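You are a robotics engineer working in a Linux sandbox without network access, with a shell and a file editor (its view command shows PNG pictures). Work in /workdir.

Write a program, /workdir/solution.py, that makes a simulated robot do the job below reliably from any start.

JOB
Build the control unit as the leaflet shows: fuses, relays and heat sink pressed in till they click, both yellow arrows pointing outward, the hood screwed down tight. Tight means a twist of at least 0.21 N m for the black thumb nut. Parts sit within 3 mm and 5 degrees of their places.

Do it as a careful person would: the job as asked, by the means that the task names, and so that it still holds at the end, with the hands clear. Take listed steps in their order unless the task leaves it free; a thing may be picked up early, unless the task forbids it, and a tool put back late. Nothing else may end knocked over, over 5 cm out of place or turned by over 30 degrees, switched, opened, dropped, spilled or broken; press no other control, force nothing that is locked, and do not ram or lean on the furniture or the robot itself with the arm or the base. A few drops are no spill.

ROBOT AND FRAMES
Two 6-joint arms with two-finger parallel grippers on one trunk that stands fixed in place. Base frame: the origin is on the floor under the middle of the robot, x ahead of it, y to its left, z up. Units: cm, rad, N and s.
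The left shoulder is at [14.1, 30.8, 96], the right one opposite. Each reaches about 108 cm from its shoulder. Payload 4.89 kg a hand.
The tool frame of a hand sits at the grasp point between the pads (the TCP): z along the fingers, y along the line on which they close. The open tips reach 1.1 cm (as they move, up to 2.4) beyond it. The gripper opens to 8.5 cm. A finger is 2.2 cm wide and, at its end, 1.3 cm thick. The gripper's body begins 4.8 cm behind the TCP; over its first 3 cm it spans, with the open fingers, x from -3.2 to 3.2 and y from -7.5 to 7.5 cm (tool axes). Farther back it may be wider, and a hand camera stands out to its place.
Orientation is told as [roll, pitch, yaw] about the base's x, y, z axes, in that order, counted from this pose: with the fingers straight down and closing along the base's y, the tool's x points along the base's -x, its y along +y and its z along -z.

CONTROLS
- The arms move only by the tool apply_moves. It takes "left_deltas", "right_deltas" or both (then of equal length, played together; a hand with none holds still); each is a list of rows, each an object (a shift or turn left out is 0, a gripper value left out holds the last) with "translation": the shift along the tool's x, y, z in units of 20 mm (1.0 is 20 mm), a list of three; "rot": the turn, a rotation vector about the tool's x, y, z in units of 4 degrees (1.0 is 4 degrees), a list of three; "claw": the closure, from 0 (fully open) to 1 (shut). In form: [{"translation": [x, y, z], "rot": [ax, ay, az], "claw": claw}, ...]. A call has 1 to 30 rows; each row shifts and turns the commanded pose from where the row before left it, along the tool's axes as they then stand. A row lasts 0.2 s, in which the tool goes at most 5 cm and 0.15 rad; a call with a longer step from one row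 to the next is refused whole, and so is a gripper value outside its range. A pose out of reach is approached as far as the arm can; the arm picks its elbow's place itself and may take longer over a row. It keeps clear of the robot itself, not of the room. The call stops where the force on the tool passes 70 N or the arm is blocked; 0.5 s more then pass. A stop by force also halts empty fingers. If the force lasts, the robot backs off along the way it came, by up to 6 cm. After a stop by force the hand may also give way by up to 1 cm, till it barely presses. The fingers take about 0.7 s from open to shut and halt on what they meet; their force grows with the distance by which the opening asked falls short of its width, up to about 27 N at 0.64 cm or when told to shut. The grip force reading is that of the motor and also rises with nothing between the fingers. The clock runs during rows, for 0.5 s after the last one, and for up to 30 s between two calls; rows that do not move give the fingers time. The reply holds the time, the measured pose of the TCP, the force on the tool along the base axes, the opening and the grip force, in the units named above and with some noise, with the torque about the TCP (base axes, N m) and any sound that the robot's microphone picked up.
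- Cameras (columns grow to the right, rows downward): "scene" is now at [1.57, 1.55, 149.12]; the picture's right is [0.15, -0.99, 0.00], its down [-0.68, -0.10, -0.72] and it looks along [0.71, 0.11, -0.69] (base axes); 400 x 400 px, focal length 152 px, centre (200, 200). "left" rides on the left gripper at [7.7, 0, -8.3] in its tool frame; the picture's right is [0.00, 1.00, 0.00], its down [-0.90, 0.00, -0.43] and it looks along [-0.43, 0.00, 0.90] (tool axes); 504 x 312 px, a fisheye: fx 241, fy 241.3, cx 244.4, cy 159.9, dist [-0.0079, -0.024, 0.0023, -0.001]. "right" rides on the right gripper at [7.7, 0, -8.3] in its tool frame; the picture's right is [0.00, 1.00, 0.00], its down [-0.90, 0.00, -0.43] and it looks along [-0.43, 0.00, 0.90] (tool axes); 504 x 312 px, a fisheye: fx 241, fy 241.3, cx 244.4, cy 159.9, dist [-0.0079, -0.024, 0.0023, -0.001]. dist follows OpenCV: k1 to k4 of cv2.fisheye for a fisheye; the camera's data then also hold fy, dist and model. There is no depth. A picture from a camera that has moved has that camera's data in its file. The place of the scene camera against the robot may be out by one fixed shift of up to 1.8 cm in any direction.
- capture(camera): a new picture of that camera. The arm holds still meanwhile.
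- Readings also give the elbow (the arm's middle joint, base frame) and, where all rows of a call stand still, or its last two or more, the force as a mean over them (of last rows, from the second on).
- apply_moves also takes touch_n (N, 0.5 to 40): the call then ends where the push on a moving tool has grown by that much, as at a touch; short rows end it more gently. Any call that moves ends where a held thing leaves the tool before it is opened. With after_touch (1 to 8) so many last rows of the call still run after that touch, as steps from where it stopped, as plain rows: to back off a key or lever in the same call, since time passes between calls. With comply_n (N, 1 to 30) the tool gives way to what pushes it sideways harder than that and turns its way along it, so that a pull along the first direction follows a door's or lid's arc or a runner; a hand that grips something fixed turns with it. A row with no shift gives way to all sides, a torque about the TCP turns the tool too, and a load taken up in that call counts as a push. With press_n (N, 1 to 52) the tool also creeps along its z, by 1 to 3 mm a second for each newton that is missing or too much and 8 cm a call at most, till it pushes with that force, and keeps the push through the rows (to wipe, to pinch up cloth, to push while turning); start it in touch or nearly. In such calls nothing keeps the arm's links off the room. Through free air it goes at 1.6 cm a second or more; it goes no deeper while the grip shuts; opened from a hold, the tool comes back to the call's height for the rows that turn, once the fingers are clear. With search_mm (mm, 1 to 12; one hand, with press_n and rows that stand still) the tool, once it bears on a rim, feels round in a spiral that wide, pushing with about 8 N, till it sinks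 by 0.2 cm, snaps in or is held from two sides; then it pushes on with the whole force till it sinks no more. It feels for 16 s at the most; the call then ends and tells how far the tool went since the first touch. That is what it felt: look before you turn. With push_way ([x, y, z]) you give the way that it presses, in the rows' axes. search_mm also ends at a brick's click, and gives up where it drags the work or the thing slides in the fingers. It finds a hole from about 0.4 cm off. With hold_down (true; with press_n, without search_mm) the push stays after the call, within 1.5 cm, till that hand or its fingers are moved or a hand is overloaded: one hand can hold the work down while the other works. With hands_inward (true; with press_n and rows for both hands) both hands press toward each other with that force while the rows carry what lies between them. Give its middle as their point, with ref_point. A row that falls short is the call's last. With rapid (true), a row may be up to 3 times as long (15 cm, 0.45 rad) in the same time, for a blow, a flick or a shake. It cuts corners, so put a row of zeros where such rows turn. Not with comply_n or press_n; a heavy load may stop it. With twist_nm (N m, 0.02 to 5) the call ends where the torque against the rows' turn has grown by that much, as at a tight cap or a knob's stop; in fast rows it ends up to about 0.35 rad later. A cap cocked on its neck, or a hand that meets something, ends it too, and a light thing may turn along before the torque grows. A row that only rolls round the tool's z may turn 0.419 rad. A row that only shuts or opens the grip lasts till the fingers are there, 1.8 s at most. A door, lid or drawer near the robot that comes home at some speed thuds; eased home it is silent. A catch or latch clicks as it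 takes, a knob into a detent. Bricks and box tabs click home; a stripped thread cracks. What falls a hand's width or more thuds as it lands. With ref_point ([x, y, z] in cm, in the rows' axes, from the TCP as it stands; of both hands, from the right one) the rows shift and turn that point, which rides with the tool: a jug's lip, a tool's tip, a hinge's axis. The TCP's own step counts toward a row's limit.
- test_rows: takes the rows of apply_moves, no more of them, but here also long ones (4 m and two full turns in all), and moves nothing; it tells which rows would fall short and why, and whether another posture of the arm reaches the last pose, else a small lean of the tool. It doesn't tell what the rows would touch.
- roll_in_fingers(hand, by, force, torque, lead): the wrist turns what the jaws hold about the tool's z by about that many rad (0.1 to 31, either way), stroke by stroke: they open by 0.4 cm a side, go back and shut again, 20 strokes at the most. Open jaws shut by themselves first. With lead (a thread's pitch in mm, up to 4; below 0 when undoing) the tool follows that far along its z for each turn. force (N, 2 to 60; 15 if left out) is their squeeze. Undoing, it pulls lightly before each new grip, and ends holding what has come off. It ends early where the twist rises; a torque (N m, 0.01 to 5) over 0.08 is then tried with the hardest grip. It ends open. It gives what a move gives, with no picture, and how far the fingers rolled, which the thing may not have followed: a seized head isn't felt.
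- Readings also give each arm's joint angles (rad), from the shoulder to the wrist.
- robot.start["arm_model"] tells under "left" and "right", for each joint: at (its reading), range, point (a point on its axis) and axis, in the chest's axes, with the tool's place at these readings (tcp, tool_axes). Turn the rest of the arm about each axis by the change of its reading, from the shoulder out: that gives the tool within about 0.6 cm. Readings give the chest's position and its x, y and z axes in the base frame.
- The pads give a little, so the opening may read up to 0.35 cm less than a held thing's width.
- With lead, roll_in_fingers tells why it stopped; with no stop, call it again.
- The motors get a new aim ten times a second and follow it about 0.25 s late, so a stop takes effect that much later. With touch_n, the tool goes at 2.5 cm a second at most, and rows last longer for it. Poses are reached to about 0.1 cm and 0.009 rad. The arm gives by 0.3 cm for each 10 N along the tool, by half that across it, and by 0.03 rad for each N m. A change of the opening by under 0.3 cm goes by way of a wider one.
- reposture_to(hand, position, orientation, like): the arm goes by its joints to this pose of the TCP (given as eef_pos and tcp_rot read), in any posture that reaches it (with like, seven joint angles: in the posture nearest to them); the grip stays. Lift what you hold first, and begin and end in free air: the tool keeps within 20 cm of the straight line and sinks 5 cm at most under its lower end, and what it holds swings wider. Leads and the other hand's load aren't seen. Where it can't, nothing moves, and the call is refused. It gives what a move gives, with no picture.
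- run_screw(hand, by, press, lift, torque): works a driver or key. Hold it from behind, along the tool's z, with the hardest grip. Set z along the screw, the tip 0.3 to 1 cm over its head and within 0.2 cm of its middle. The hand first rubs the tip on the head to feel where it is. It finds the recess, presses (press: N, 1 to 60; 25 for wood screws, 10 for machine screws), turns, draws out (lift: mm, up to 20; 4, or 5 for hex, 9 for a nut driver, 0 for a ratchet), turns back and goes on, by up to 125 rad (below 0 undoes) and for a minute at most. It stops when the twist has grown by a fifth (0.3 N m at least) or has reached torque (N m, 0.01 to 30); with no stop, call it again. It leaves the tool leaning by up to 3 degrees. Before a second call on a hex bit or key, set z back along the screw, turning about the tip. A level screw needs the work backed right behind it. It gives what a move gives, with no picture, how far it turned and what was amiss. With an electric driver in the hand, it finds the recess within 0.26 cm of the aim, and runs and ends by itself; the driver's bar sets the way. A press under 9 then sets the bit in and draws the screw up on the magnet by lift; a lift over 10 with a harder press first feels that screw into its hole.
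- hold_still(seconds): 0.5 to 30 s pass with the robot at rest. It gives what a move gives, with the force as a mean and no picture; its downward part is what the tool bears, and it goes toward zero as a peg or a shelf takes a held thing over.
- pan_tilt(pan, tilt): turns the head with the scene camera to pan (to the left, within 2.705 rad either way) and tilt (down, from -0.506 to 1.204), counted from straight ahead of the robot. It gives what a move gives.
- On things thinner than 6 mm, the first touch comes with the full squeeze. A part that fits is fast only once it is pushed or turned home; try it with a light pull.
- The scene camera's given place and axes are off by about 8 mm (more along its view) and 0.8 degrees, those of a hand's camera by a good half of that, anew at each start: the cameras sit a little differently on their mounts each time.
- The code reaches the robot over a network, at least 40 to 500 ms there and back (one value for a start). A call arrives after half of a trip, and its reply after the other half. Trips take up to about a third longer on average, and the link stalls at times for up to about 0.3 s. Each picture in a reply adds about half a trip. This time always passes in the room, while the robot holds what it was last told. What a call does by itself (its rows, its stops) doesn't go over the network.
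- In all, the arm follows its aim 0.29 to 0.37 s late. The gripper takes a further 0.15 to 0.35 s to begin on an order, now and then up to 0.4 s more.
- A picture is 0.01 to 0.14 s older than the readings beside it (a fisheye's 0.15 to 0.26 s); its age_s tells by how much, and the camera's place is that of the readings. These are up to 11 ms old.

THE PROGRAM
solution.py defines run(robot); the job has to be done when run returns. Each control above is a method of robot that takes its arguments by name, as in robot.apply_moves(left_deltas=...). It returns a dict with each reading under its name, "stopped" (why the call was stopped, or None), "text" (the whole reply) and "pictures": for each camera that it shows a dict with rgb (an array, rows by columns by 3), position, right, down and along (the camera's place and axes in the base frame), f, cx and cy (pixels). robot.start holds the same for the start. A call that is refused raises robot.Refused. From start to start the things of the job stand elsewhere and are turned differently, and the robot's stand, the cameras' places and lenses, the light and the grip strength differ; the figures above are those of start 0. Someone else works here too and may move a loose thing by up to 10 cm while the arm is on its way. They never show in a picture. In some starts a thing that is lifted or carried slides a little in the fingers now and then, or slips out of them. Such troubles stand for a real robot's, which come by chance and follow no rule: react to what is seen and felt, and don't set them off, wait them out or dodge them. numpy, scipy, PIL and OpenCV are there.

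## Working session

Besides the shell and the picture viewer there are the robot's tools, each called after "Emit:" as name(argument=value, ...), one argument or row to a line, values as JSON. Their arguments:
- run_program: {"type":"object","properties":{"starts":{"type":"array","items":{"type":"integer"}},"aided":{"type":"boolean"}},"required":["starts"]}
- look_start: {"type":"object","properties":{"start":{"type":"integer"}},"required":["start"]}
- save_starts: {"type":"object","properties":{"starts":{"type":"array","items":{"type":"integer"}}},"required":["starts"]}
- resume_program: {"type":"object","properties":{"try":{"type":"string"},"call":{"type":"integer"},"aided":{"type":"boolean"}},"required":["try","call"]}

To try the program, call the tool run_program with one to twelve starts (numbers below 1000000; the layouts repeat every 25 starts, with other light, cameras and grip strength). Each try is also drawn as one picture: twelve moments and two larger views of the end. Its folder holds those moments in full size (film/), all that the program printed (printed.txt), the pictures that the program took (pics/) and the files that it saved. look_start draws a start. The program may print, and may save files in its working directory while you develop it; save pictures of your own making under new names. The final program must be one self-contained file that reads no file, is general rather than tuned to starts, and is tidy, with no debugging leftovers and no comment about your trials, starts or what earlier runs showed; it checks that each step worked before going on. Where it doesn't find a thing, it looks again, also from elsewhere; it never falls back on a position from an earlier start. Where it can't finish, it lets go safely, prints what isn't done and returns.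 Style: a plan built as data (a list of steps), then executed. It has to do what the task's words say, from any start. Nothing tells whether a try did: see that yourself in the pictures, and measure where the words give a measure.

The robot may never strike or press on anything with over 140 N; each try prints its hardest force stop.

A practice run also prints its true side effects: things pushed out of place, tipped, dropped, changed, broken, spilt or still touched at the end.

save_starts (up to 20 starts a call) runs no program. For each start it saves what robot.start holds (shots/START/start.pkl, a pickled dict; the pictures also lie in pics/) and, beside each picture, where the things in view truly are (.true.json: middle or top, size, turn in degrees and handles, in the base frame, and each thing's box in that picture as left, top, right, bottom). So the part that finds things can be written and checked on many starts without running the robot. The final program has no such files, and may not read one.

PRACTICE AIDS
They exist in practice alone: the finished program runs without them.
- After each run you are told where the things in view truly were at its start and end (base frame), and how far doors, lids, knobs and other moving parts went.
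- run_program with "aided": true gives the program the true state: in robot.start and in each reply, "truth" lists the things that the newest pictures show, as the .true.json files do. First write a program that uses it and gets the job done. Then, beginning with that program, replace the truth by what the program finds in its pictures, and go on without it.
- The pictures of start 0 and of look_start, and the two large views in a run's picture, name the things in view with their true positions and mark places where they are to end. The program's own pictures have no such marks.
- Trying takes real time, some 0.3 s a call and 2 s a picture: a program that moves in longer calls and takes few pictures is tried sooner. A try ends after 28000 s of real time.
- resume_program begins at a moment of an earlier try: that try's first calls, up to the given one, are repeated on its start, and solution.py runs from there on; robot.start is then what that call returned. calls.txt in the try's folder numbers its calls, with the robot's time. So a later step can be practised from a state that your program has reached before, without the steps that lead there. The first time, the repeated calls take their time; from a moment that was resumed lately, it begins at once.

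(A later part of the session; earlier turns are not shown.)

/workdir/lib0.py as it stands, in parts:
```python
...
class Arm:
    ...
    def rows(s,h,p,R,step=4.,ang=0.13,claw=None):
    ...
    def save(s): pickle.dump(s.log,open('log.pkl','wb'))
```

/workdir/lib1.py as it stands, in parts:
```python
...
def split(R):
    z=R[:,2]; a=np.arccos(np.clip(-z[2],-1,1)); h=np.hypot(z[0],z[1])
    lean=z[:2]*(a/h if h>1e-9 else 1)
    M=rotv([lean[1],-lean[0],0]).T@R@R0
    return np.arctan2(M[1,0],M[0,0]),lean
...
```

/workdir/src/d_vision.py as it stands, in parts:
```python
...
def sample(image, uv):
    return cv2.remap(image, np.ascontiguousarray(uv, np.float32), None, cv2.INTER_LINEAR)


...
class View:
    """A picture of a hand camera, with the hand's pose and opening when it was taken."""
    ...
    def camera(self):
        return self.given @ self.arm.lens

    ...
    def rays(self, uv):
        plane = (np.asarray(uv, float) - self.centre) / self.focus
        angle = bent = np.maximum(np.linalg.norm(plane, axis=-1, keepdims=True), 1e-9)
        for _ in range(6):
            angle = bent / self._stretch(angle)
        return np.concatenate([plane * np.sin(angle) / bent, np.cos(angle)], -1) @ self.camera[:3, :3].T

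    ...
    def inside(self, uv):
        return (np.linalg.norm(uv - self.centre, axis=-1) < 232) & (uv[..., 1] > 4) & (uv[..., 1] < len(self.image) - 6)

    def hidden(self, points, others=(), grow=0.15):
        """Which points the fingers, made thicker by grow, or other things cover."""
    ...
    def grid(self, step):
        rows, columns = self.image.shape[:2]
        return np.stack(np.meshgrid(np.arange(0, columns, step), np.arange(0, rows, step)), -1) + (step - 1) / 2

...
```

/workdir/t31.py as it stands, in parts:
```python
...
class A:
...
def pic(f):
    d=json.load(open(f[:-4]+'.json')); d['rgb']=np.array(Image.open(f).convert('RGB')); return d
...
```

Emit:
run_program(
  starts=[183,191,192,193,194,195,196,197,198,199,200,201],
)

```text
start 183: the program ran to its end; ended at 1472 s after 482 calls; force stops 0; side effects: none; picture: runs/031_start183/film.png
truly, at the start (base frame, cm): control board middle [75.8, 52.1, 75.4], turned 86.0 degrees; white spacer middle [70.4, 15.5, 74.6], turned 24.0 degrees; white spacer middle [75.4, 3.0, 74.6], turned -128.0 degrees; white spacer middle [64.4, 21.8, 74.6], turned -102.0 degrees; cooling fan middle [75.4, -13.2, 76.5], turned 22.0 degrees; mains inlet middle [65.3, -10.3, 75.6], turned 141.0 degrees; clear hood middle [94.3, -6.8, 78.7], turned 93.0 degrees; cartridge fuse middle [86.9, 48.0, 75.3], turned -97.0 degrees; cartridge fuse middle [91.6, 47.4, 75.3], turned -97.0 degrees; plug-in relay middle [79.5, 73.7, 75.2], turned 118.0 degrees; plug-in relay middle [95.6, 71.7, 75.2], turned -171.0 degrees; heat sink middle [70.8, 63.7, 75.2], turned 130.0 degrees; black thumb nut middle [93.0, 25.8, 74.9], turned -139.0 degrees; black thumb nut middle [73.0, 9.5, 74.9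], turned -57.0 degrees; steel chassis middle [74.7, 31.0, 77.9], turned -90.0 degrees
truly, at the end (base frame, cm): control board middle [74.7, 31.2, 77.3], turned -91.0 degrees; cooling fan middle [74.8, 40.9, 77.2], turned -91.0 degrees; mains inlet middle [74.5, 21.5, 76.3], turned -91.0 degrees; clear hood middle [74.5, 31.2, 79.4], turned -91.0 degrees; cartridge fuse middle [74.2, 27.6, 77.0], turned 89.0 degrees; cartridge fuse middle [71.7, 27.6, 76.9], turned -91.0 degrees; plug-in relay middle [76.8, 36.0, 77.3], turned 90.0 degrees; plug-in relay middle [72.8, 36.1, 77.3], turned -91.0 degrees; heat sink middle [77.6, 27.7, 77.3], turned 90.0 degrees; black thumb nut middle [70.3, 40.0, 81.4], turned -155.0 degrees; black thumb nut middle [78.9, 22.3, 81.4], turned -75.0 degrees; blue power relay middle [69.0, -56.6, 76.7], turned 180.0 degrees
The control unit is built.

start 191: the program ran to its end; ended at 1133 s after 393 calls; force stops 0; side effects: none; picture: runs/031_start191/film.png
truly, at the start (base frame, cm): control board middle [45.7, -18.3, 75.4], turned 108.0 degrees; white spacer middle [74.9, -53.0, 74.6], turned -170.0 degrees; white spacer middle [61.5, -17.0, 74.6], turned -69.0 degrees; white spacer middle [82.8, -55.9, 74.6], turned 161.0 degrees; cooling fan middle [85.5, -67.2, 76.5], turned -12.0 degrees; mains inlet middle [91.5, -65.4, 75.6], turned 48.0 degrees; clear hood middle [104.6, -42.9, 78.7], turned 128.0 degrees; cartridge fuse middle [69.7, -11.9, 75.3], turned -46.0 degrees; cartridge fuse middle [73.1, -8.6, 75.3], turned -46.0 degrees; plug-in relay middle [62.5, -22.7, 75.2], turned -9.0 degrees; plug-in relay middle [58.8, 1.4, 75.2], turned 14.0 degrees; heat sink middle [79.7, -29.8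, 75.2], turned -59.0 degrees; black thumb nut middle [89.1, -33.3, 74.9], turned -130.0 degrees; fuse rest middle [71.3, -10.3, 74.6], turned -46.0 degrees; steel chassis middle [73.3, -38.4, 77.9], turned -45.0 degrees
truly, at the end (base frame, cm): control board middle [73.5, -38.3, 77.3], turned -45.0 degrees; white spacer middle [80.4, -39.7, 75.3], turned 15.0 degrees; white spacer middle [72.0, -31.2, 75.3], turned -84.0 degrees; cooling fan middle [66.4, -31.4, 77.2], turned -45.0 degrees; clear hood middle [73.5, -38.3, 79.4], turned 135.0 degrees; plug-in relay middle [71.4, -33.5, 77.3], turned -44.0 degrees; plug-in relay middle [68.6, -36.3, 77.3], turned -45.0 degrees; heat sink middle [77.9, -38.7, 77.3], turned -45.0 degrees; black thumb nut middle [64.0, -35.2, 81.4], turned -161.0 degrees
The control unit is built.

start 192: the program ran to its end; ended at 1299 s after 434 calls; force stops 0; side effects: none; picture: runs/031_start192/film.png
truly, at the start (base frame, cm): control board middle [69.6, 45.3, 75.4], turned 100.0 degrees; white spacer middle [79.3, 64.2, 74.6], turned -30.0 degrees; white spacer middle [80.3, 35.3, 74.6], turned 169.0 degrees; white spacer middle [63.1, 29.7, 74.6], turned 107.0 degrees; cooling fan middle [86.3, 16.1, 76.5], turned 72.0 degrees; mains inlet middle [64.4, 16.5, 75.6], turned 58.0 degrees; clear hood middle [78.3, -12.3, 78.7], turned -93.0 degrees; cartridge fuse middle [88.6, 39.2, 75.3], turned -56.0 degrees; cartridge fuse middle [92.5, 41.9, 75.3], turned -56.0 degrees; plug-in relay middle [85.4, 55.7, 75.2], turned 163.0 degrees; plug-in relay middle [78.7, 57.7, 75.2], turned 109.0 degrees; heat sink middle [92.6, 29.9, 75.2], turned -89.0 degrees; black thumb nut middle [84.8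, 10.8, 74.9], turned 23.0 degrees; black thumb nut middle [66.7, -10.7, 74.9], turned -160.0 degrees; steel chassis middle [74.7, 21.0, 77.9], turned -90.0 degrees
truly, at the end (base frame, cm): control board middle [74.6, 20.9, 77.3], turned -90.0 degrees; cooling fan middle [74.6, 30.8, 77.2], turned -90.0 degrees; mains inlet middle [74.6, 11.4, 76.3], turned -90.0 degrees; clear hood middle [74.6, 21.0, 79.4], turned -90.0 degrees; cartridge fuse middle [74.2, 17.2, 77.0], turned -90.0 degrees; cartridge fuse middle [71.7, 17.2, 77.0], turned -90.0 degrees; plug-in relay middle [76.6, 25.8, 77.3], turned 90.0 degrees; plug-in relay middle [72.6, 25.8, 77.3], turned -90.0 degrees; heat sink middle [77.6, 17.5, 77.3], turned 90.0 degrees; black thumb nut middle [70.2, 29.8, 81.4], turned -7.0 degrees; black thumb nut middle [79.0, 12.2, 81.4], turned -173.0 degrees; blue power relay middle [69.0, -66.6, 76.7], turned 180.0 degrees
The control unit is built.

start 193: the program ran to its end; ended at 1139 s after 409 calls; force stops 0; side effects: none; picture: runs/031_start193/film.png
truly, at the start (base frame, cm): control board middle [64.1, -15.3, 75.4], turned 50.0 degrees; white spacer middle [76.6, -41.8, 74.6], turned 105.0 degrees; white spacer middle [73.4, 6.5, 74.6], turned -113.0 degrees; white spacer middle [62.3, -33.1, 74.6], turned 69.0 degrees; cooling fan middle [97.6, -19.1, 76.5], turned 102.0 degrees; mains inlet middle [101.6, -55.2, 75.6], turned -121.0 degrees; clear hood middle [112.3, -48.8, 78.7], turned 133.0 degrees; cartridge fuse middle [80.0, -10.5, 75.3], turned -8.0 degrees; cartridge fuse middle [80.7, -5.7, 75.3], turned -8.0 degrees; plug-in relay middle [90.9, -26.0, 75.2], turned 112.0 degrees; plug-in relay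 middle [50.2, -17.1, 75.2], turned -146.0 degrees; heat sink middle [57.5, -5.8, 75.2], turned -148.0 degrees; black thumb nut middle [95.9, -56.1, 74.9], turned 51.0 degrees; black thumb nut middle [90.8, -54.2, 74.9], turned -127.0 degrees; steel chassis middle [80.4, -31.3, 77.9], turned -45.0 degrees; fuse rest middle [80.3, -8.2, 74.6], turned -8.0 degrees
truly, at the end (base frame, cm): control board middle [80.5, -31.3, 77.3], turned -45.0 degrees; white spacer middle [81.8, -38.4, 75.3], turned 118.0 degrees; white spacer middle [87.5, -32.8, 75.3], turned -25.0 degrees; white spacer middle [73.4, -29.9, 75.3], turned 53.0 degrees; cooling fan middle [73.5, -24.4, 77.2], turned -45.0 degrees; clear hood middle [80.5, -31.3, 79.4], turned 135.0 degrees; cartridge fuse middle [82.7, -34.3, 76.9], turned -45.0 degrees; cartridge fuse middle [80.9, -36.0, 77.0], turned -45.0 degrees; plug-in relay middle [78.5, -26.4, 77.3], turned 135.0 degrees; plug-in relay middle [75.6, -29.3, 77.3], turned 135.0 degrees; heat sink middle [84.9, -31.7, 77.3], turned 134.0 degrees; black thumb nut middle [89.7, -34.5, 81.4], turned 38.0 degrees; black thumb nut middle [71.1, -28.2, 81.4], turned -140.0 degrees
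The control unit is built.

start 194: the program ran to its end; ended at 1352 s after 472 calls; force stops 0; side effects: none; picture: runs/031_start194/film.png
truly, at the start (base frame, cm): control board middle [73.3, 40.3, 75.4], turned 7.0 degrees; white spacer middle [78.4, -0.4, 74.6], turned -121.0 degrees; cooling fan middle [88.5, 25.6, 76.5], turned 28.0 degrees; mains inlet middle [78.8, -12.2, 75.6], turned -142.0 degrees; clear hood middle [101.2, -8.7, 78.7], turned 21.0 degrees; cartridge fuse middle [90.9, 37.8, 75.3], turned -88.0 degrees; cartridge fuse middle [95.7, 38.0, 75.3], turned -88.0 degrees; plug-in relay middle [98.8, 22.1, 75.2], turned 157.0 degrees; plug-in relay middle [93.1, 15.2, 75.2], turned 0.0 degrees; heat sink middle [86.9, 51.9, 75.2], turned -91.0 degrees; black thumb nut middle [71.5, -16.2, 74.9], turned -156.0 degrees; black thumb nut middle [79.4, -27.2, 74.9], turned -34.0 degrees; steel chassis middle [74.7, 21.0, 77.9], turned -90.0 degrees
truly, at the end (base frame, cm): control board middle [74.7, 20.9, 77.3], turned -89.0 degrees; cooling fan middle [74.6, 30.8, 77.2], turned -89.0 degrees; mains inlet middle [74.7, 11.5, 76.3], turned -89.0 degrees; clear hood middle [74.7, 20.9, 79.4], turned 90.0 degrees; cartridge fuse middle [74.2, 17.3, 77.0], turned 91.0 degrees; cartridge fuse middle [71.7, 17.2, 77.0], turned 91.0 degrees; plug-in relay middle [72.6, 25.8, 77.3], turned 90.0 degrees; plug-in relay middle [76.6, 25.9, 77.3], turned -89.0 degrees; heat sink middle [77.6, 17.6, 77.3], turned 91.0 degrees; black thumb nut middle [70.1, 29.8, 81.4], turned -159.0 degrees; black thumb nut middle [79.1, 12.3, 81.4], turned -56.0 degrees; blue power relay middle [69.0, -66.6, 76.7], turned 180.0 degrees
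The control unit is built.

start 195: the program ran to its end; ended at 1285 s after 461 calls; force stops 0; side effects: none; picture: runs/031_start195/film.png
truly, at the start (base frame, cm): control board middle [71.4, 54.3, 75.4], turned -90.0 degrees; white spacer middle [63.6, 8.4, 74.6], turned -100.0 degrees; white spacer middle [82.9, 46.9, 74.6], turned -131.0 degrees; cooling fan middle [72.4, -4.3, 76.5], turned 155.0 degrees; mains inlet middle [94.5, -0.5, 75.6], turned -112.0 degrees; clear hood middle [90.4, -18.4, 78.7], turned 85.0 degrees; cartridge fuse middle [90.9, 41.4, 75.3], turned -90.0 degrees; cartridge fuse middle [95.7, 41.4, 75.3], turned -90.0 degrees; plug-in relay middle [87.3, 50.2, 75.2], turned -53.0 degrees; plug-in relay middle [88.6, 23.2, 75.2], turned 99.0 degrees; heat sink middle [79.2, 41.1, 75.2], turned 37.0 degrees; black thumb nut middle [63.3, 18.1, 74.9], turned -126.0 degrees; black thumb nut middle [89.1, 10.3, 74.9], turned -118.0 degrees
truly, at the end (base frame, cm): control board middle [74.7, 20.9, 77.3], turned -90.0 degrees; cooling fan middle [74.7, 30.8, 77.2], turned -90.0 degrees; mains inlet middle [74.7, 11.4, 76.3], turned -90.0 degrees; clear hood middle [74.7, 20.9, 79.4], turned 90.0 degrees; cartridge fuse middle [74.2, 17.3, 77.0], turned 90.0 degrees; cartridge fuse middle [71.7, 17.3, 77.0], turned 90.0 degrees; plug-in relay middle [72.7, 25.8, 77.3], turned -90.0 degrees; plug-in relay middle [76.7, 25.8, 77.3], turned 90.0 degrees; heat sink middle [77.6, 17.5, 77.3], turned -90.0 degrees; black thumb nut middle [70.3, 29.8, 81.4], turned -141.0 degrees; black thumb nut middle [79.1, 12.2, 81.4], turned -150.0 degrees; blue power relay middle [69.0, -66.6, 76.7], turned 180.0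 degrees
The control unit is built.

start 196: the program ran to its end; ended at 1123 s after 412 calls; force stops 0; side effects: none; picture: runs/031_start196/film.png
truly, at the start (base frame, cm): control board middle [53.6, -23.9, 75.4], turned -134.0 degrees; white spacer middle [86.8, -46.2, 74.6], turned -176.0 degrees; white spacer middle [89.6, -37.3, 74.6], turned 165.0 degrees; white spacer middle [64.6, -4.1, 74.6], turned -59.0 degrees; white spacer middle [94.9, -59.3, 74.6], turned -105.0 degrees; cooling fan middle [63.8, -44.4, 76.5], turned -155.0 degrees; mains inlet middle [86.3, -57.6, 75.6], turned -38.0 degrees; clear hood middle [109.9, -46.3, 78.7], turned 151.0 degrees; cartridge fuse middle [67.5, -18.8, 75.3], turned -31.0 degrees; cartridge fuse middle [70.0, -14.7, 75.3], turned -31.0 degrees; plug-in relay middle [91.4, -23.2, 75.2], turned 39.0 degrees; plug-in relay middle [53.3, -10.9, 75.2], turned -52.0 degrees; heat sink middle [82.9, -29.5, 75.2], turned -39.0 degrees; black thumb nut middle [101.0, -75.5, 74.9], turned 179.0 degrees; black thumb nut middle [81.0, -55.0, 74.9], turned 93.0 degrees; fuse rest middle [68.7, -16.8, 74.6], turned -31.0 degrees
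truly, at the end (base frame, cm): control board middle [73.4, -38.4, 77.3], turned -45.0 degrees; white spacer middle [66.3, -37.0, 75.3], turned -175.0 degrees; white spacer middle [74.7, -45.5, 75.3], turned 149.0 degrees; white spacer middle [71.9, -31.4, 75.3], turned -59.0 degrees; cooling fan middle [66.4, -31.5, 77.2], turned -45.0 degrees; clear hood middle [73.4, -38.5, 79.4], turned 135.0 degrees; cartridge fuse middle [75.6, -41.3, 77.0], turned -45.0 degrees; plug-in relay middle [71.4, -33.5, 77.3], turned -45.0 degrees; plug-in relay middle [68.5, -36.4, 77.3], turned -45.0 degrees; heat sink middle [77.9, -38.8, 77.3], turned -45.0 degrees; black thumb nut middle [64.0, -35.3, 81.4], turned 119.0 degrees
The control unit is built.

start 197: the program ran to its end; ended at 1296 s after 460 calls; force stops 0; side effects: none; picture: runs/031_start197/film.png
truly, at the start (base frame, cm): control board middle [71.7, 56.2, 75.4], turned -17.0 degrees; white spacer middle [65.0, 29.6, 74.6], turned 179.0 degrees; cooling fan middle [71.2, -6.4, 76.5], turned 176.0 degrees; mains inlet middle [77.4, -15.5, 75.6], turned -7.0 degrees; clear hood middle [93.0, -12.1, 78.7], turned 99.0 degrees; cartridge fuse middle [87.7, 46.7, 75.3], turned -89.0 degrees; cartridge fuse middle [92.5, 46.8, 75.3], turned -89.0 degrees; plug-in relay middle [76.5, 44.0, 75.2], turned 155.0 degrees; heat sink middle [85.5, 61.3, 75.2], turned 144.0 degrees; black thumb nut middle [72.2, 0.3, 74.9], turned 90.0 degrees; black thumb nut middle [74.9, -25.7, 74.9], turned 179.0 degrees; steel chassis middle [74.7, 21.0, 77.9], turned -90.0 degrees
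truly, at the end (base frame, cm): control board middle [74.7, 21.0, 77.3], turned -90.0 degrees; cooling fan middle [74.7, 30.8, 77.2], turned -90.0 degrees; mains inlet middle [74.7, 11.4, 76.3], turned -90.0 degrees; clear hood middle [74.8, 20.9, 79.4], turned 90.0 degrees; cartridge fuse middle [74.3, 17.3, 77.0], turned 90.0 degrees; cartridge fuse middle [71.8, 17.3, 77.0], turned 90.0 degrees; plug-in relay middle [76.7, 25.9, 77.3], turned -90.0 degrees; plug-in relay middle [72.7, 25.8, 77.3], turned 91.0 degrees; heat sink middle [77.7, 17.6, 77.3], turned 90.0 degrees; black thumb nut middle [70.2, 29.8, 81.4], turned 71.0 degrees; black thumb nut middle [79.1, 12.2, 81.4], turned 176.0 degrees; blue power relay middle [69.0, -66.6, 76.7], turned 180.0 degrees
The control unit is built.

start 198: the program ran to its end; ended at 1352 s after 512 calls; force stops 0; side effects: none; picture: runs/031_start198/film.png
truly, at the start (base frame, cm): control board middle [76.6, 50.8, 75.4], turned 3.0 degrees; white spacer middle [70.4, 38.4, 74.6], turned -16.0 degrees; white spacer middle [85.8, 19.7, 74.6], turned 113.0 degrees; cooling fan middle [77.3, 3.8, 76.5], turned 120.0 degrees; mains inlet middle [65.8, -20.9, 75.6], turned -23.0 degrees; clear hood middle [90.9, -7.5, 78.7], turned -104.0 degrees; cartridge fuse middle [93.9, 38.9, 75.3], turned -64.0 degrees; cartridge fuse middle [98.2, 41.0, 75.3], turned -64.0 degrees; plug-in relay middle [97.4, 50.9, 75.2], turned -51.0 degrees; plug-in relay middle [88.8, 12.4, 75.2], turned 71.0 degrees; heat sink middle [86.4, 25.3, 75.2], turned 10.0 degrees; black thumb nut middle [69.2, -2.2, 74.9], turned 177.0 degrees; black thumb nut middle [60.2, 24.1, 74.9], turned 154.0 degrees
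truly, at the end (base frame, cm): control board middle [74.6, 20.9, 77.3], turned -90.0 degrees; cooling fan middle [74.6, 30.7, 77.2], turned -90.0 degrees; mains inlet middle [74.6, 11.3, 76.3], turned -90.0 degrees; clear hood middle [74.5, 20.9, 79.4], turned 90.0 degrees; cartridge fuse middle [74.1, 17.3, 77.0], turned -90.0 degrees; cartridge fuse middle [71.6, 17.3, 77.0], turned -90.0 degrees; plug-in relay middle [72.7, 25.8, 77.3], turned -91.0 degrees; plug-in relay middle [76.7, 25.8, 77.3], turned -90.0 degrees; heat sink middle [77.5, 17.5, 77.3], turned -90.0 degrees; black thumb nut middle [79.0, 12.2, 81.4], turned 169.0 degrees; black thumb nut middle [70.2, 29.8, 81.4], turned 124.0 degrees; blue power relay middle [69.0, -66.6, 76.7], turned 180.0 degrees
The control unit is built.

start 199: the program ran to its end; ended at 1292 s after 416 calls; force stops 0; side effects: none; picture: runs/031_start199/film.png
truly, at the start (base frame, cm): control board middle [70.4, 46.0, 75.4], turned 98.0 degrees; white spacer middle [81.3, 5.0, 74.6], turned -63.0 degrees; cooling fan middle [89.1, 13.0, 76.5], turned 11.0 degrees; mains inlet middle [65.9, -6.3, 75.6], turned 106.0 degrees; clear hood middle [87.3, -10.1, 78.7], turned -83.0 degrees; cartridge fuse middle [84.7, 44.1, 75.3], turned -57.0 degrees; cartridge fuse middle [88.7, 46.7, 75.3], turned -57.0 degrees; plug-in relay middle [71.6, 61.4, 75.2], turned 40.0 degrees; plug-in relay middle [102.1, 49.7, 75.2], turned -90.0 degrees; heat sink middle [84.7, 34.9, 75.2], turned 148.0 degrees; black thumb nut middle [68.0, -1.0, 74.9], turned 52.0 degrees; black thumb nut middle [72.5, 4.4, 74.9], turned -80.0 degrees; steel chassis middle [74.7, 21.0, 77.9], turned -90.0 degrees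; fuse rest middle [86.7, 45.3, 74.6], turned -57.0 degrees
truly, at the end (base frame, cm): control board middle [74.7, 21.1, 77.3], turned -89.0 degrees; cooling fan middle [74.6, 30.8, 77.2], turned -89.0 degrees; mains inlet middle [74.8, 11.4, 76.3], turned -89.0 degrees; clear hood middle [74.6, 21.1, 79.4], turned -90.0 degrees; cartridge fuse middle [74.3, 17.5, 77.0], turned -89.0 degrees; cartridge fuse middle [71.8, 17.4, 77.0], turned -89.0 degrees; plug-in relay middle [72.6, 25.9, 77.3], turned -89.0 degrees; plug-in relay middle [76.6, 26.0, 77.3], turned 90.0 degrees; heat sink middle [77.7, 17.7, 77.3], turned 91.0 degrees; black thumb nut middle [79.2, 12.3, 81.4], turned 35.0 degrees; black thumb nut middle [70.2, 29.8, 81.4], turned -48.0 degrees; blue power relay middle [69.0, -66.6, 76.7], turned 180.0 degrees
The control unit is built.

start 200: the program ran to its end; ended at 1274 s after 475 calls; force stops 0; side effects: none; picture: runs/031_start200/film.png
truly, at the start (base frame, cm): control board middle [69.8, 59.3, 75.4], turned -97.0 degrees; white spacer middle [95.2, 61.9, 74.6], turned 132.0 degrees; white spacer middle [63.1, 30.8, 74.6], turned -152.0 degrees; white spacer middle [69.1, 4.0, 74.6], turned -19.0 degrees; cooling fan middle [94.8, 14.2, 76.5], turned -135.0 degrees; mains inlet middle [72.5, -6.0, 75.6], turned 159.0 degrees; clear hood middle [92.1, -0.2, 78.7], turned 3.0 degrees; cartridge fuse middle [88.3, 38.5, 75.3], turned -62.0 degrees; cartridge fuse middle [92.6, 40.7, 75.3], turned -62.0 degrees; plug-in relay middle [68.5, 46.6, 75.2], turned -58.0 degrees; plug-in relay middle [86.5, 60.1, 75.2], turned -119.0 degrees; heat sink middle [80.0, 57.9, 75.2], turned 130.0 degrees; black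 thumb nut middle [70.6, 12.3, 74.9], turned 65.0 degrees; black thumb nut middle [72.5, -13.0, 74.9], turned -89.0 degrees; steel chassis middle [74.7, 31.0, 77.9], turned -90.0 degrees
truly, at the end (base frame, cm): control board middle [74.8, 31.1, 77.3], turned -90.0 degrees; cooling fan middle [74.7, 40.8, 77.2], turned -90.0 degrees; mains inlet middle [74.6, 21.4, 76.3], turned -90.0 degrees; clear hood middle [74.7, 30.9, 79.4], turned 90.0 degrees; cartridge fuse middle [74.2, 27.4, 77.0], turned -90.0 degrees; cartridge fuse middle [71.7, 27.4, 76.9], turned -90.0 degrees; plug-in relay middle [76.8, 36.0, 77.3], turned 90.0 degrees; plug-in relay middle [72.8, 36.0, 77.3], turned -90.0 degrees; heat sink middle [77.6, 27.7, 77.3], turned 90.0 degrees; black thumb nut middle [70.3, 39.8, 81.4], turned 63.0 degrees; black thumb nut middle [79.1, 22.2, 81.4], turned -86.0 degrees; blue power relay middle [69.0, -56.6, 76.7], turned 180.0 degrees
The control unit is built.

start 201: the program ran to its end; ended at 1558 s after 520 calls; force stops 0; side effects: none; picture: runs/031_start201/film.png
truly, at the start (base frame, cm): control board middle [71.5, 42.7, 75.4], turned -162.0 degrees; white spacer middle [63.2, 19.8, 74.6], turned -39.0 degrees; white spacer middle [85.5, 38.9, 74.6], turned 48.0 degrees; white spacer middle [68.9, -5.2, 74.6], turned -135.0 degrees; cooling fan middle [90.5, 10.6, 76.5], turned -164.0 degrees; mains inlet middle [85.7, -2.9, 75.6], turned -20.0 degrees; clear hood middle [103.7, -11.1, 78.7], turned 60.0 degrees; cartridge fuse middle [92.5, 38.0, 75.3], turned -81.0 degrees; cartridge fuse middle [97.2, 38.7, 75.3], turned -81.0 degrees; plug-in relay middle [99.3, 45.5, 75.2], turned -116.0 degrees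; plug-in relay middle [80.9, 52.9, 75.2], turned 141.0 degrees; heat sink middle [91.8, 47.2, 75.2], turned -4.0 degrees; black thumb nut middle [71.6, -0.6, 74.9], turned 11.0 degrees; black thumb nut middle [76.7, -9.7, 74.9], turned -107.0 degrees; steel chassis middle [74.7, 21.0, 77.9], turned -90.0 degrees
truly, at the end (base frame, cm): control board middle [74.9, 21.1, 77.3], turned -89.0 degrees; cooling fan middle [74.6, 30.9, 77.2], turned -89.0 degrees; mains inlet middle [74.9, 11.5, 76.3], turned -89.0 degrees; clear hood middle [74.8, 21.2, 79.4], turned 91.0 degrees; cartridge fuse middle [74.4, 17.4, 77.0], turned -89.0 degrees; cartridge fuse middle [71.9, 17.4, 77.0], turned 91.0 degrees; plug-in relay middle [72.8, 25.9, 77.3], turned 91.0 degrees; plug-in relay middle [76.8, 26.0, 77.3], turned 91.0 degrees; heat sink middle [77.8, 17.7, 77.3], turned -89.0 degrees; black thumb nut middle [70.3, 29.9, 81.4], turned -50.0 degrees; black thumb nut middle [79.3, 12.4, 81.4], turned -120.0 degrees; blue power relay middle [69.0, -66.6, 76.7], turned 180.0 degrees
The control unit is built.
```

```bash
cd /workdir && cmp solution.py old/final_031.py && echo same; ls runs/031_start191 | head; for s in 183 191 192 193 194 195 196 197 198 199 200 201; do d=runs/031_start$s; echo $s $(tr '\n' ' ' < $d/printed.txt) $(awk '{print $4}' $d/calls.txt | sort | uniq -c | tr '\n' ' '); done; sed -n '/def screw(self/,/def look(self/p' solution.py; sed -n '/def screw_down/,$p' solution.py; python - <<'E'
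from PIL import Image, ImageDraw
import glob
S=[183,191,192,193,194,195,196,197,198,199,200,201]
W=Image.new('RGB',(504*3,312*4))
for i,s in enumerate(S):
    f=[f for f in sorted(glob.glob('runs/031_start%d/pics/*.png'%s)) if 'scene' not in f][-1]
    im=Image.open(f).convert('RGB'); ImageDraw.Draw(im).text((4,4),'%d %s'%(s,f.split('/')[-1]),fill=(255,255,0))
    W.paste(im,(504*(i%3),312*(i//3)))
W.save('/tmp/end031.png')
E
```

```text
same
calls.txt
film
film.png
pics
printed.txt
solution.py
183 The control unit is built. 328 apply_moves 146 capture 8 roll_in_fingers
191 The control unit is built. 269 apply_moves 116 capture 8 roll_in_fingers
192 The control unit is built. 293 apply_moves 133 capture 8 roll_in_fingers
193 The control unit is built. 283 apply_moves 118 capture 8 roll_in_fingers
194 The control unit is built. 326 apply_moves 138 capture 8 roll_in_fingers
195 The control unit is built. 315 apply_moves 138 capture 8 roll_in_fingers
196 The control unit is built. 278 apply_moves 126 capture 8 roll_in_fingers
197 The control unit is built. 317 apply_moves 135 capture 8 roll_in_fingers
198 The control unit is built. 350 apply_moves 154 capture 8 roll_in_fingers
199 The control unit is built. 282 apply_moves 126 capture 8 roll_in_fingers
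200 The control unit is built. 322 apply_moves 145 capture 8 roll_in_fingers
201 The control unit is built. 359 apply_moves 153 capture 8 roll_in_fingers
    def screw(self, angle):
        """Turns the load along a thread; tells how far the fingers rolled, and why they stopped short, or None."""
        reply = self.note(self.robot.roll_in_fingers(hand=self.side, by=angle, force=15, torque=TWIST, lead=np.copysign(10 * PITCH, angle)))
        return reply.get("fingers rolled", 0.0), reply["stopped"]

    def look(self):
    def screw_down(self, arm, step):
        """Turns the nut down its stud till the twist shows that it is tight. One that jams is taken off again."""
        lowest = self.seat_of(step)[2, 3] + HANDLING[step.kind].tips[2] + fingertip(arm.width)
        rolled, whole = 0.0, 2 * np.pi * THREAD / PITCH
        while rolled < 1.8 * whole:
            angle, stop = arm.screw(10.4)
            rolled += angle
            if stop:
                break
            arm.go(at_height(arm.pose, lowest + THREAD * max(1 - rolled / whole, 0)))
        tight = "twist" in (stop or "")
        if tight and rolled > 0.8 * whole:
            return
        while tight and rolled > -2 * np.pi:
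            arm.screw(-10.4)
            rolled -= 10.4
        arm.grip(0)
        raise Trouble("the nut does not run down its stud")

    def fit(self, arm, step):
        """Fits the load. A click or the twist shows that it is home; where there is neither, a picture has to."""
        thing, pose = arm.load, self.insert(arm, step)
        if step.finish == "screw":
            self.screw_down(arm, step)
        thing.fitted = True
        self.release(arm, pose, 0.4)
        if step.finish == "click" and not arm.clicked:
            self.thumb(arm, thing)
        if step.finish == "set":
            self.inspect(arm, step, thing)

    def inspect(self, arm, step, thing):
        """Checks that the part sits in its seat, the right way round, now that the hand has left it."""
        self.travel(arm, arm.drawn_in(raised(arm.pose, 5)))
        arm.grip(FULL_OPENING)
        for swing in (None, 1.2, -1.2):
            view = arm.look() if swing is None else self.look_at(thing.place, viewing_distance(thing.kind), swing, [arm])
            if view is None:
                continue
            self.follow_unit(step, view)
            others = self.scene.near(thing)
            pose = refine(thing.shape, thing.pose, [view], (0.05, 0.05, 0.4, 0.05, 0.05, 0.02), others)
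            if thing.kind in ARROWED and arrow_way(view, thing) < 0:
                break
            if match(thing.shape, pose, [view], others) > 0.6 * SIGNS[thing.kind].match and abs(pose[2, 3] - thing.place[2]) < 0.45:
                return
        self.scene.forget(thing)
        raise Trouble("the %s does not sit right" % thing.kind)

    # ------------------------------------------------------------ whole steps

    def free_hand(self, step):
        """After trouble: puts down what the busy hand still holds, and lifts it clear."""
        arm = self.busy
        if arm is None:
            return
        arm.play([{}, {}])
        if arm.holding:
            thing = arm.load
            if arm.move(raised(arm.pose, HANDLING[step.kind].entry + 1), step=0.5, touch_n=10):
                self.release(arm, arm.load_pose, 0.4)
            else:
                self.put_down(arm, step)
            self.scene.forget(thing)
            return
        if arm.load:
            self.scene.last_seen[arm.load.kind], arm.load = arm.load_pose[:3, 3], None
        arm.grip(arm.opening + 1)
        arm.move(arm.drawn_in(backed_off(arm.pose, 6)), step=1.0, touch_n=10)

    def carry_out(self, step):
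        """Does one step; after trouble it begins again, with a fresh look at the part."""
        for attempt in range(1, ATTEMPTS + 1):
            try:
                if attempt > 1:
                    self.free_hand(step)
                self.fit(self.take(step), step)
                return
            except (Trouble, self.robot.Refused) as trouble:
                if attempt == ATTEMPTS or isinstance(trouble, Hopeless):
                    raise

    def withdraw(self, step):
        """Leaves the bench with empty hands."""
        for _ in range(3):
            try:
                if step:
                    self.free_hand(step)
                if self.busy:
                    self.park(self.busy)
            except (Trouble, self.robot.Refused) as trouble:
                print("While withdrawing: %s." % trouble)


def run(robot):
    builder, todo = Builder(robot), list(PLAN)
    try:
        builder.survey()
        while todo:
            builder.carry_out(todo[0])
            todo.pop(0)
    except Exception as trouble:
        print("Stopped: %s." % trouble)
    builder.withdraw(todo[0] if todo else None)
    print("Not fitted: %s." % ", ".join(step.kind for step in todo) if todo else "The control unit is built.")
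```

View /tmp/end031.png

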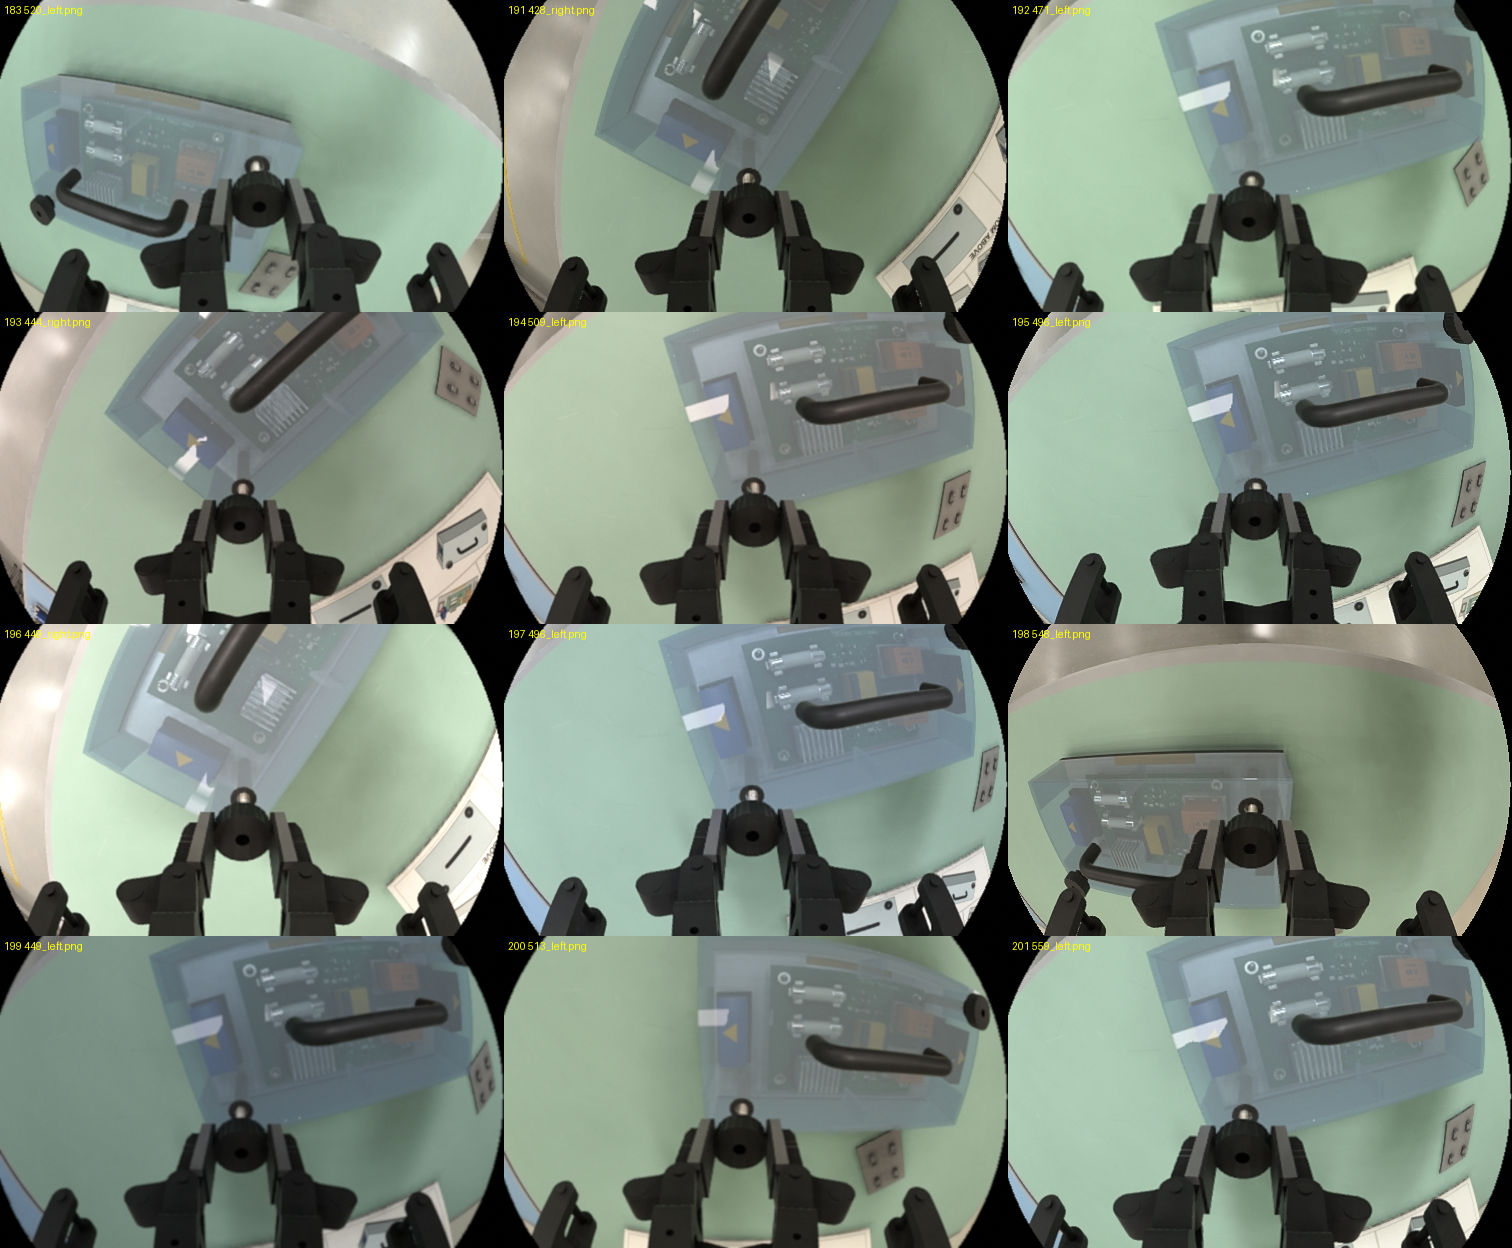

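```bash
cd /workdir && cat > t35.py <<'E'
from t31 import *
ops=np.r_[np.arange(0,8.5,0.25),8.5]
for s in sys.argv[1:]:
    fs=[f for f in sorted(glob.glob('runs/031_start%s/pics/*.png'%s)) if 'scene' not in f and '/000' not in f]
    masks={}; rows=[]
    for f in fs:
        side='left' if 'left' in f else 'right'; v=View(A(),pic(f)); g=v.grid(3)
        if side not in masks:
            P=(v.camera[:3,3]+40*v.rays(g)).reshape(-1,3); masks[side]=[]
            for o in ops: v.opening=o; masks[side].append(v.hidden(P,(),0.0).reshape(g.shape[:2]))
        dark=(sample(v.image,g).max(2)<75)*2.0-1; dark[~v.inside(g)]=0
        o=ops[np.argmax([dark[m].sum() for m in masks[side]])]
        rows.append((int(f.split('/')[-1][:3]),side[0],o,v.tool[:3,3]))
    out=[]
    for held,grp in itertools.groupby(rows,key=lambda r:r[2]<7.5):
        grp=list(grp)
        if held: out.append('%d%s[%.1f x%d]'%(grp[0][0],grp[0][1],np.median([r[2] for r in grp]),len(grp)))
        else: out.append('-%d-'%len(grp))
    print(s,sum('[' in o for o in out),''.join(out),flush=True)
E
export OMP_NUM_THREADS=1; timeout 400 python t35.py 183 191 192 193 194 195 196 197 198 199 200 201; ls runs/031_start191/film; python - <<'E'
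from PIL import Image
import glob
W=Image.new('RGB',(1280,800))
for i,s in enumerate((191,196)):
    im=Image.open('runs/031_start%d/film.png'%s).convert('RGB'); W.paste(im.crop((0,600,1280,1000)),(0,400*i))
W.save('/tmp/e2.png')
E
```

```text
183 17 -17-52r[1.2 x1]-13-89l[0.0 x4]-2-114l[0.0 x5]-3-148l[0.0 x4]-9-188l[0.0 x4]-2-209l[0.8 x6]-2-237l[0.0 x4]-1-258l[0.0 x4]-1-280l[0.8 x11]-1-326l[0.8 x6]-1-351l[2.8 x2]-1-366l[0.8 x4]-1-387l[0.0 x4]-2-410l[0.0 x5]-2-438l[0.0 x9]-2-472l[0.0 x6]-1-506l[1.5 x6]
191 16 -24-73r[0.5 x4]-2-96r[1.0 x3]-2-116r[1.0 x3]-2-135r[0.0 x3]-2-156r[2.5 x5]-2-181r[0.0 x6]-1-209r[0.0 x4]-1-230r[2.0 x3]-1-247r[1.0 x4]-1-267r[1.0 x6]-1-292r[0.0 x4]-2-316r[0.0 x6]-2-343r[0.0 x6]-2-368r[0.0 x6]-1-403r[2.2 x2]-1-418r[0.0 x4]
192 18 -12-41r[7.2 x1]-1-46r[7.2 x1]-13-84l[0.0 x4]-2-109l[0.0 x6]-2-138l[0.8 x4]-2-161l[0.0 x4]-2-184l[2.8 x6]-11-235l[0.0 x4]-1-255l[0.0 x5]-1-279l[2.0 x6]-1-304l[1.5 x5]-1-325l[1.5 x6]-1-349l[0.8 x4]-2-371l[0.0 x2]-1-386l[0.0 x3]-2-406l[0.0 x5]-2-429l[0.0 x4]-1-460l[0.0 x5]
193 16 -25-75r[0.5 x3]-2-96r[0.2 x4]-2-120r[0.5 x3]-2-141r[0.5 x4]-2-164r[2.0 x6]-2-192r[0.2 x4]-1-214r[0.0 x4]-1-235r[1.5 x9]-1-275r[1.5 x6]-1-300r[2.4 x2]-1-316r[1.2 x4]-2-340r[1.2 x2]-1-354r[0.0 x4]-2-378r[0.0 x6]-2-404r[0.0 x4]-1-434r[0.0 x5]
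194 17 -34-97l[0.5 x4]-2-122l[0.0 x5]-2-149l[0.5 x4]-2-171l[0.2 x4]-2-195l[2.0 x5]-2-219l[0.0 x4]-1-242l[0.0 x3]-1-263l[1.5 x4]-1-284l[0.8 x6]-1-309l[2.5 x2]-1-325l[1.5 x5]-1-346l[0.0 x4]-2-367l[0.0 x5]-2-390r[0.0 x9]-2-425l[0.0 x4]-1-457l[3.0 x2]-1-472l[0.0 x10]
195 17 -35-102l[1.0 x4]-2-124l[1.0 x4]-2-147l[1.0 x3]-2-166l[1.0 x4]-2-188l[2.5 x5]-2-215l[0.5 x4]-1-235l[0.5 x4]-1-257l[2.2 x3]-1-274l[2.0 x4]-1-292l[2.0 x6]-1-315l[2.6 x2]-1-331l[1.9 x4]-2-352l[0.0 x4]-2-376l[1.4 x2]-2-395l[0.5 x8]-2-425l[2.5 x4]-1-454l[2.5 x13]
196 16 -26-78r[0.0 x5]-2-105r[0.0 x6]-2-131r[1.0 x4]-2-154r[1.0 x3]-2-174r[0.0 x6]-2-200r[0.0 x5]-1-224r[0.0 x4]-1-245r[1.0 x4]-1-264r[0.0 x5]-1-287r[2.0 x4]-1-306r[1.0 x6]-2-332r[0.0 x4]-2-353r[0.0 x6]-2-378r[0.0 x6]-1-414r[2.2 x2]-1-429r[0.0 x7]
197 19 -33-95l[0.8 x4]-2-117l[0.4 x4]-2-140l[1.6 x2]-1-156l[0.8 x4]-2-178l[1.6 x2]-1-193l[0.8 x3]-2-213l[2.0 x6]-2-240l[0.0 x6]-1-266l[0.0 x5]-1-290l[2.0 x5]-1-313l[1.8 x3]-1-330l[1.5 x4]-1-349l[2.4 x2]-1-365l[1.0 x5]-2-388l[0.0 x6]-2-416l[0.0 x5]-2-440l[0.0 x5]-1-473l[2.2 x2]-1-488l[0.0 x3]
198 17 -30-87l[0.5 x4]-2-110l[0.0 x4]-2-133l[1.4 x4]-20-197l[1.4 x2]-1-214l[0.0 x6]-2-247l[0.0 x5]-3-273l[0.0 x5]-1-296l[0.0 x4]-1-319l[0.0 x4]-1-340l[0.0 x6]-1-364l[2.4 x2]-1-379l[0.8 x6]-1-405l[1.5 x8]-2-447l[0.0 x7]-2-483l[0.0 x6]-2-510l[0.0 x4]-1-538l[0.0 x4]
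199 16 -26-79l[0.0 x5]-2-103l[0.0 x5]-2-130l[0.8 x4]-2-152l[0.6 x4]-2-174l[2.5 x3]-2-196l[0.0 x5]-1-221l[0.0 x4]-5-251l[1.1 x6]-1-274l[3.1 x2]-1-290l[0.0 x4]-1-311l[0.0 x3]-1-329l[0.0 x5]-2-353l[0.0 x5]-2-376l[0.0 x6]-2-402l[0.0 x6]-1-436l[0.0 x6]
200 17 -34-95l[0.2 x4]-2-118l[0.0 x5]-2-141l[1.1 x2]-1-158l[0.1 x4]-2-184l[0.1 x4]-2-207l[0.0 x10]-2-249l[0.0 x5]-1-272l[0.0 x5]-6-307l[1.2 x3]-1-324l[0.0 x6]-1-347l[0.2 x4]-1-366l[0.0 x4]-2-387l[1.2 x2]-1-403l[0.0 x8]-2-444l[0.0 x8]-2-475l[1.2 x4]-1-504l[0.0 x4]
201 18 -26-79l[0.0 x4]-2-103l[0.0 x6]-2-130l[0.0 x6]-2-164l[0.0 x3]-2-185l[0.0 x6]-2-214l[0.0 x5]-1-238l[0.0 x6]-1-265l[3.2 x1]-6-285l[1.6 x2]-1-301l[0.5 x5]-1-322l[0.0 x5]-1-344l[1.5 x2]-1-360l[0.0 x3]-1-377l[0.0 x7]-2-412l[0.0 x4]-2-434r[0.0 x7]-2-463l[0.0 x19]-1-545l[0.0 x6]
00_0s.png
01_37s.png
02_88s.png
03_125s.png
04_184s.png
05_233s.png
06_327s.png
07_409s.png
08_572s.png
09_743s.png
10_989s.png
11_1133s.png
```

View /tmp/e2.png

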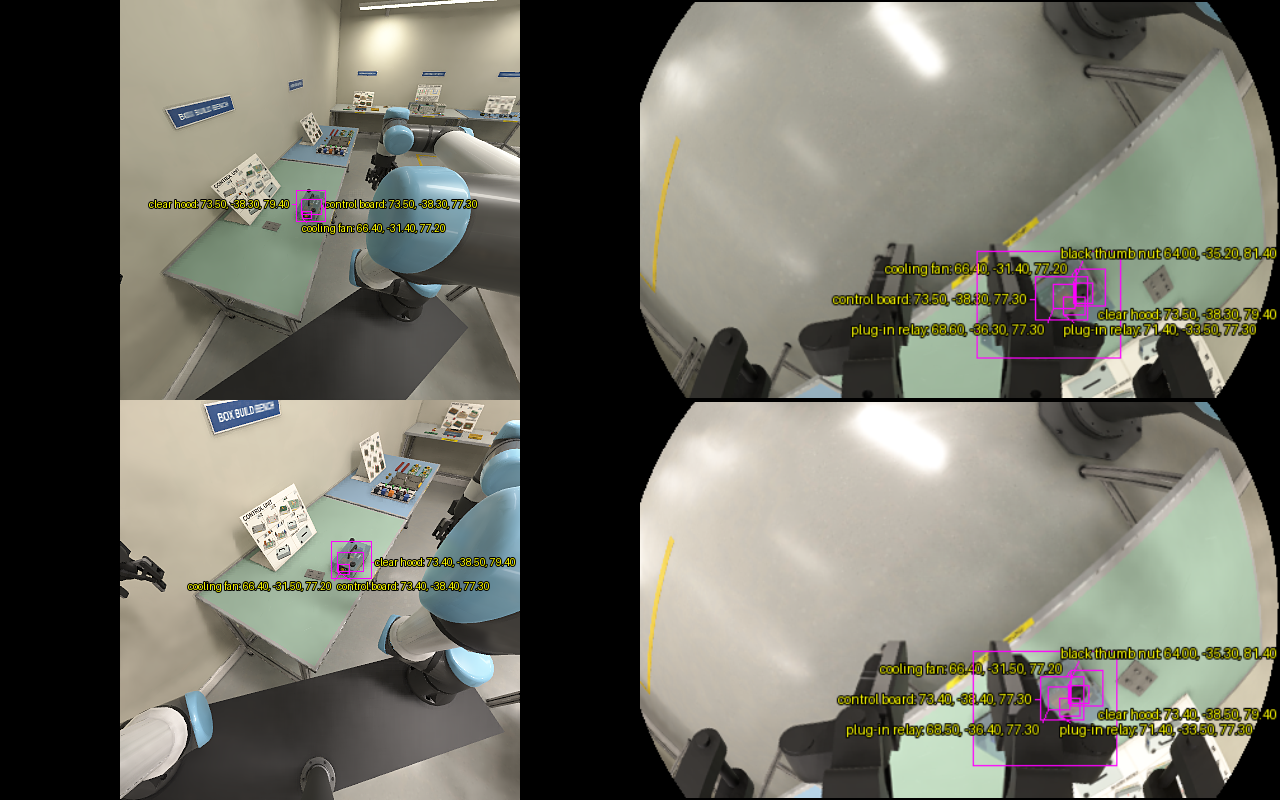

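```bash
cd /workdir && python - <<'E'
from PIL import Image, ImageDraw
import glob
W=Image.new('RGB',(1200,600))
for i,(s,c) in enumerate(((191,(191,205)),(196,(231,158)))):
    im=Image.open(sorted(glob.glob('runs/031_start%d/film/*.png'%s))[-1]).convert('RGB'); k=im.size[0]/400
    W.paste(im.crop([int(k*v) for v in (c[0]-30,c[1]-30,c[0]+30,c[1]+30)]).resize((600,600),Image.LANCZOS),(600*i,0))
W.save('/tmp/e3.png')
def sheet(cases,out):
    rows=[]
    for s,a,b in cases:
        fs=[f for f in sorted(glob.glob('runs/031_start%d/pics/*.png'%s)) if 'scene' not in f and a<=int(f.split('/')[-1][:3])<=b]
        for k in range(0,len(fs),10): rows.append((s,fs[k:k+10]))
    W=Image.new('RGB',(1600,150*len(rows)))
    for r,(s,fs) in enumerate(rows):
        for i,f in enumerate(fs):
            im=Image.open(f).convert('RGB').crop((125,55,365,280)).resize((160,150)); ImageDraw.Draw(im).text((2,2),'%d %s'%(s,f.split('/')[-1][:5]),fill=(255,0,0)); W.paste(im,(160*i,150*r))
    W.save(out); print(W.size)
sheet([(201,262,303),(201,460,542),(195,452,500),(194,470,512),(183,278,322)],'/tmp/s1.png')
sheet([(200,205,244),(193,233,272),(198,131,214),(192,184,232),(183,148,186)],'/tmp/s2.png')
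E
```

```text
(1600, 1350)
(1600, 1500)
```

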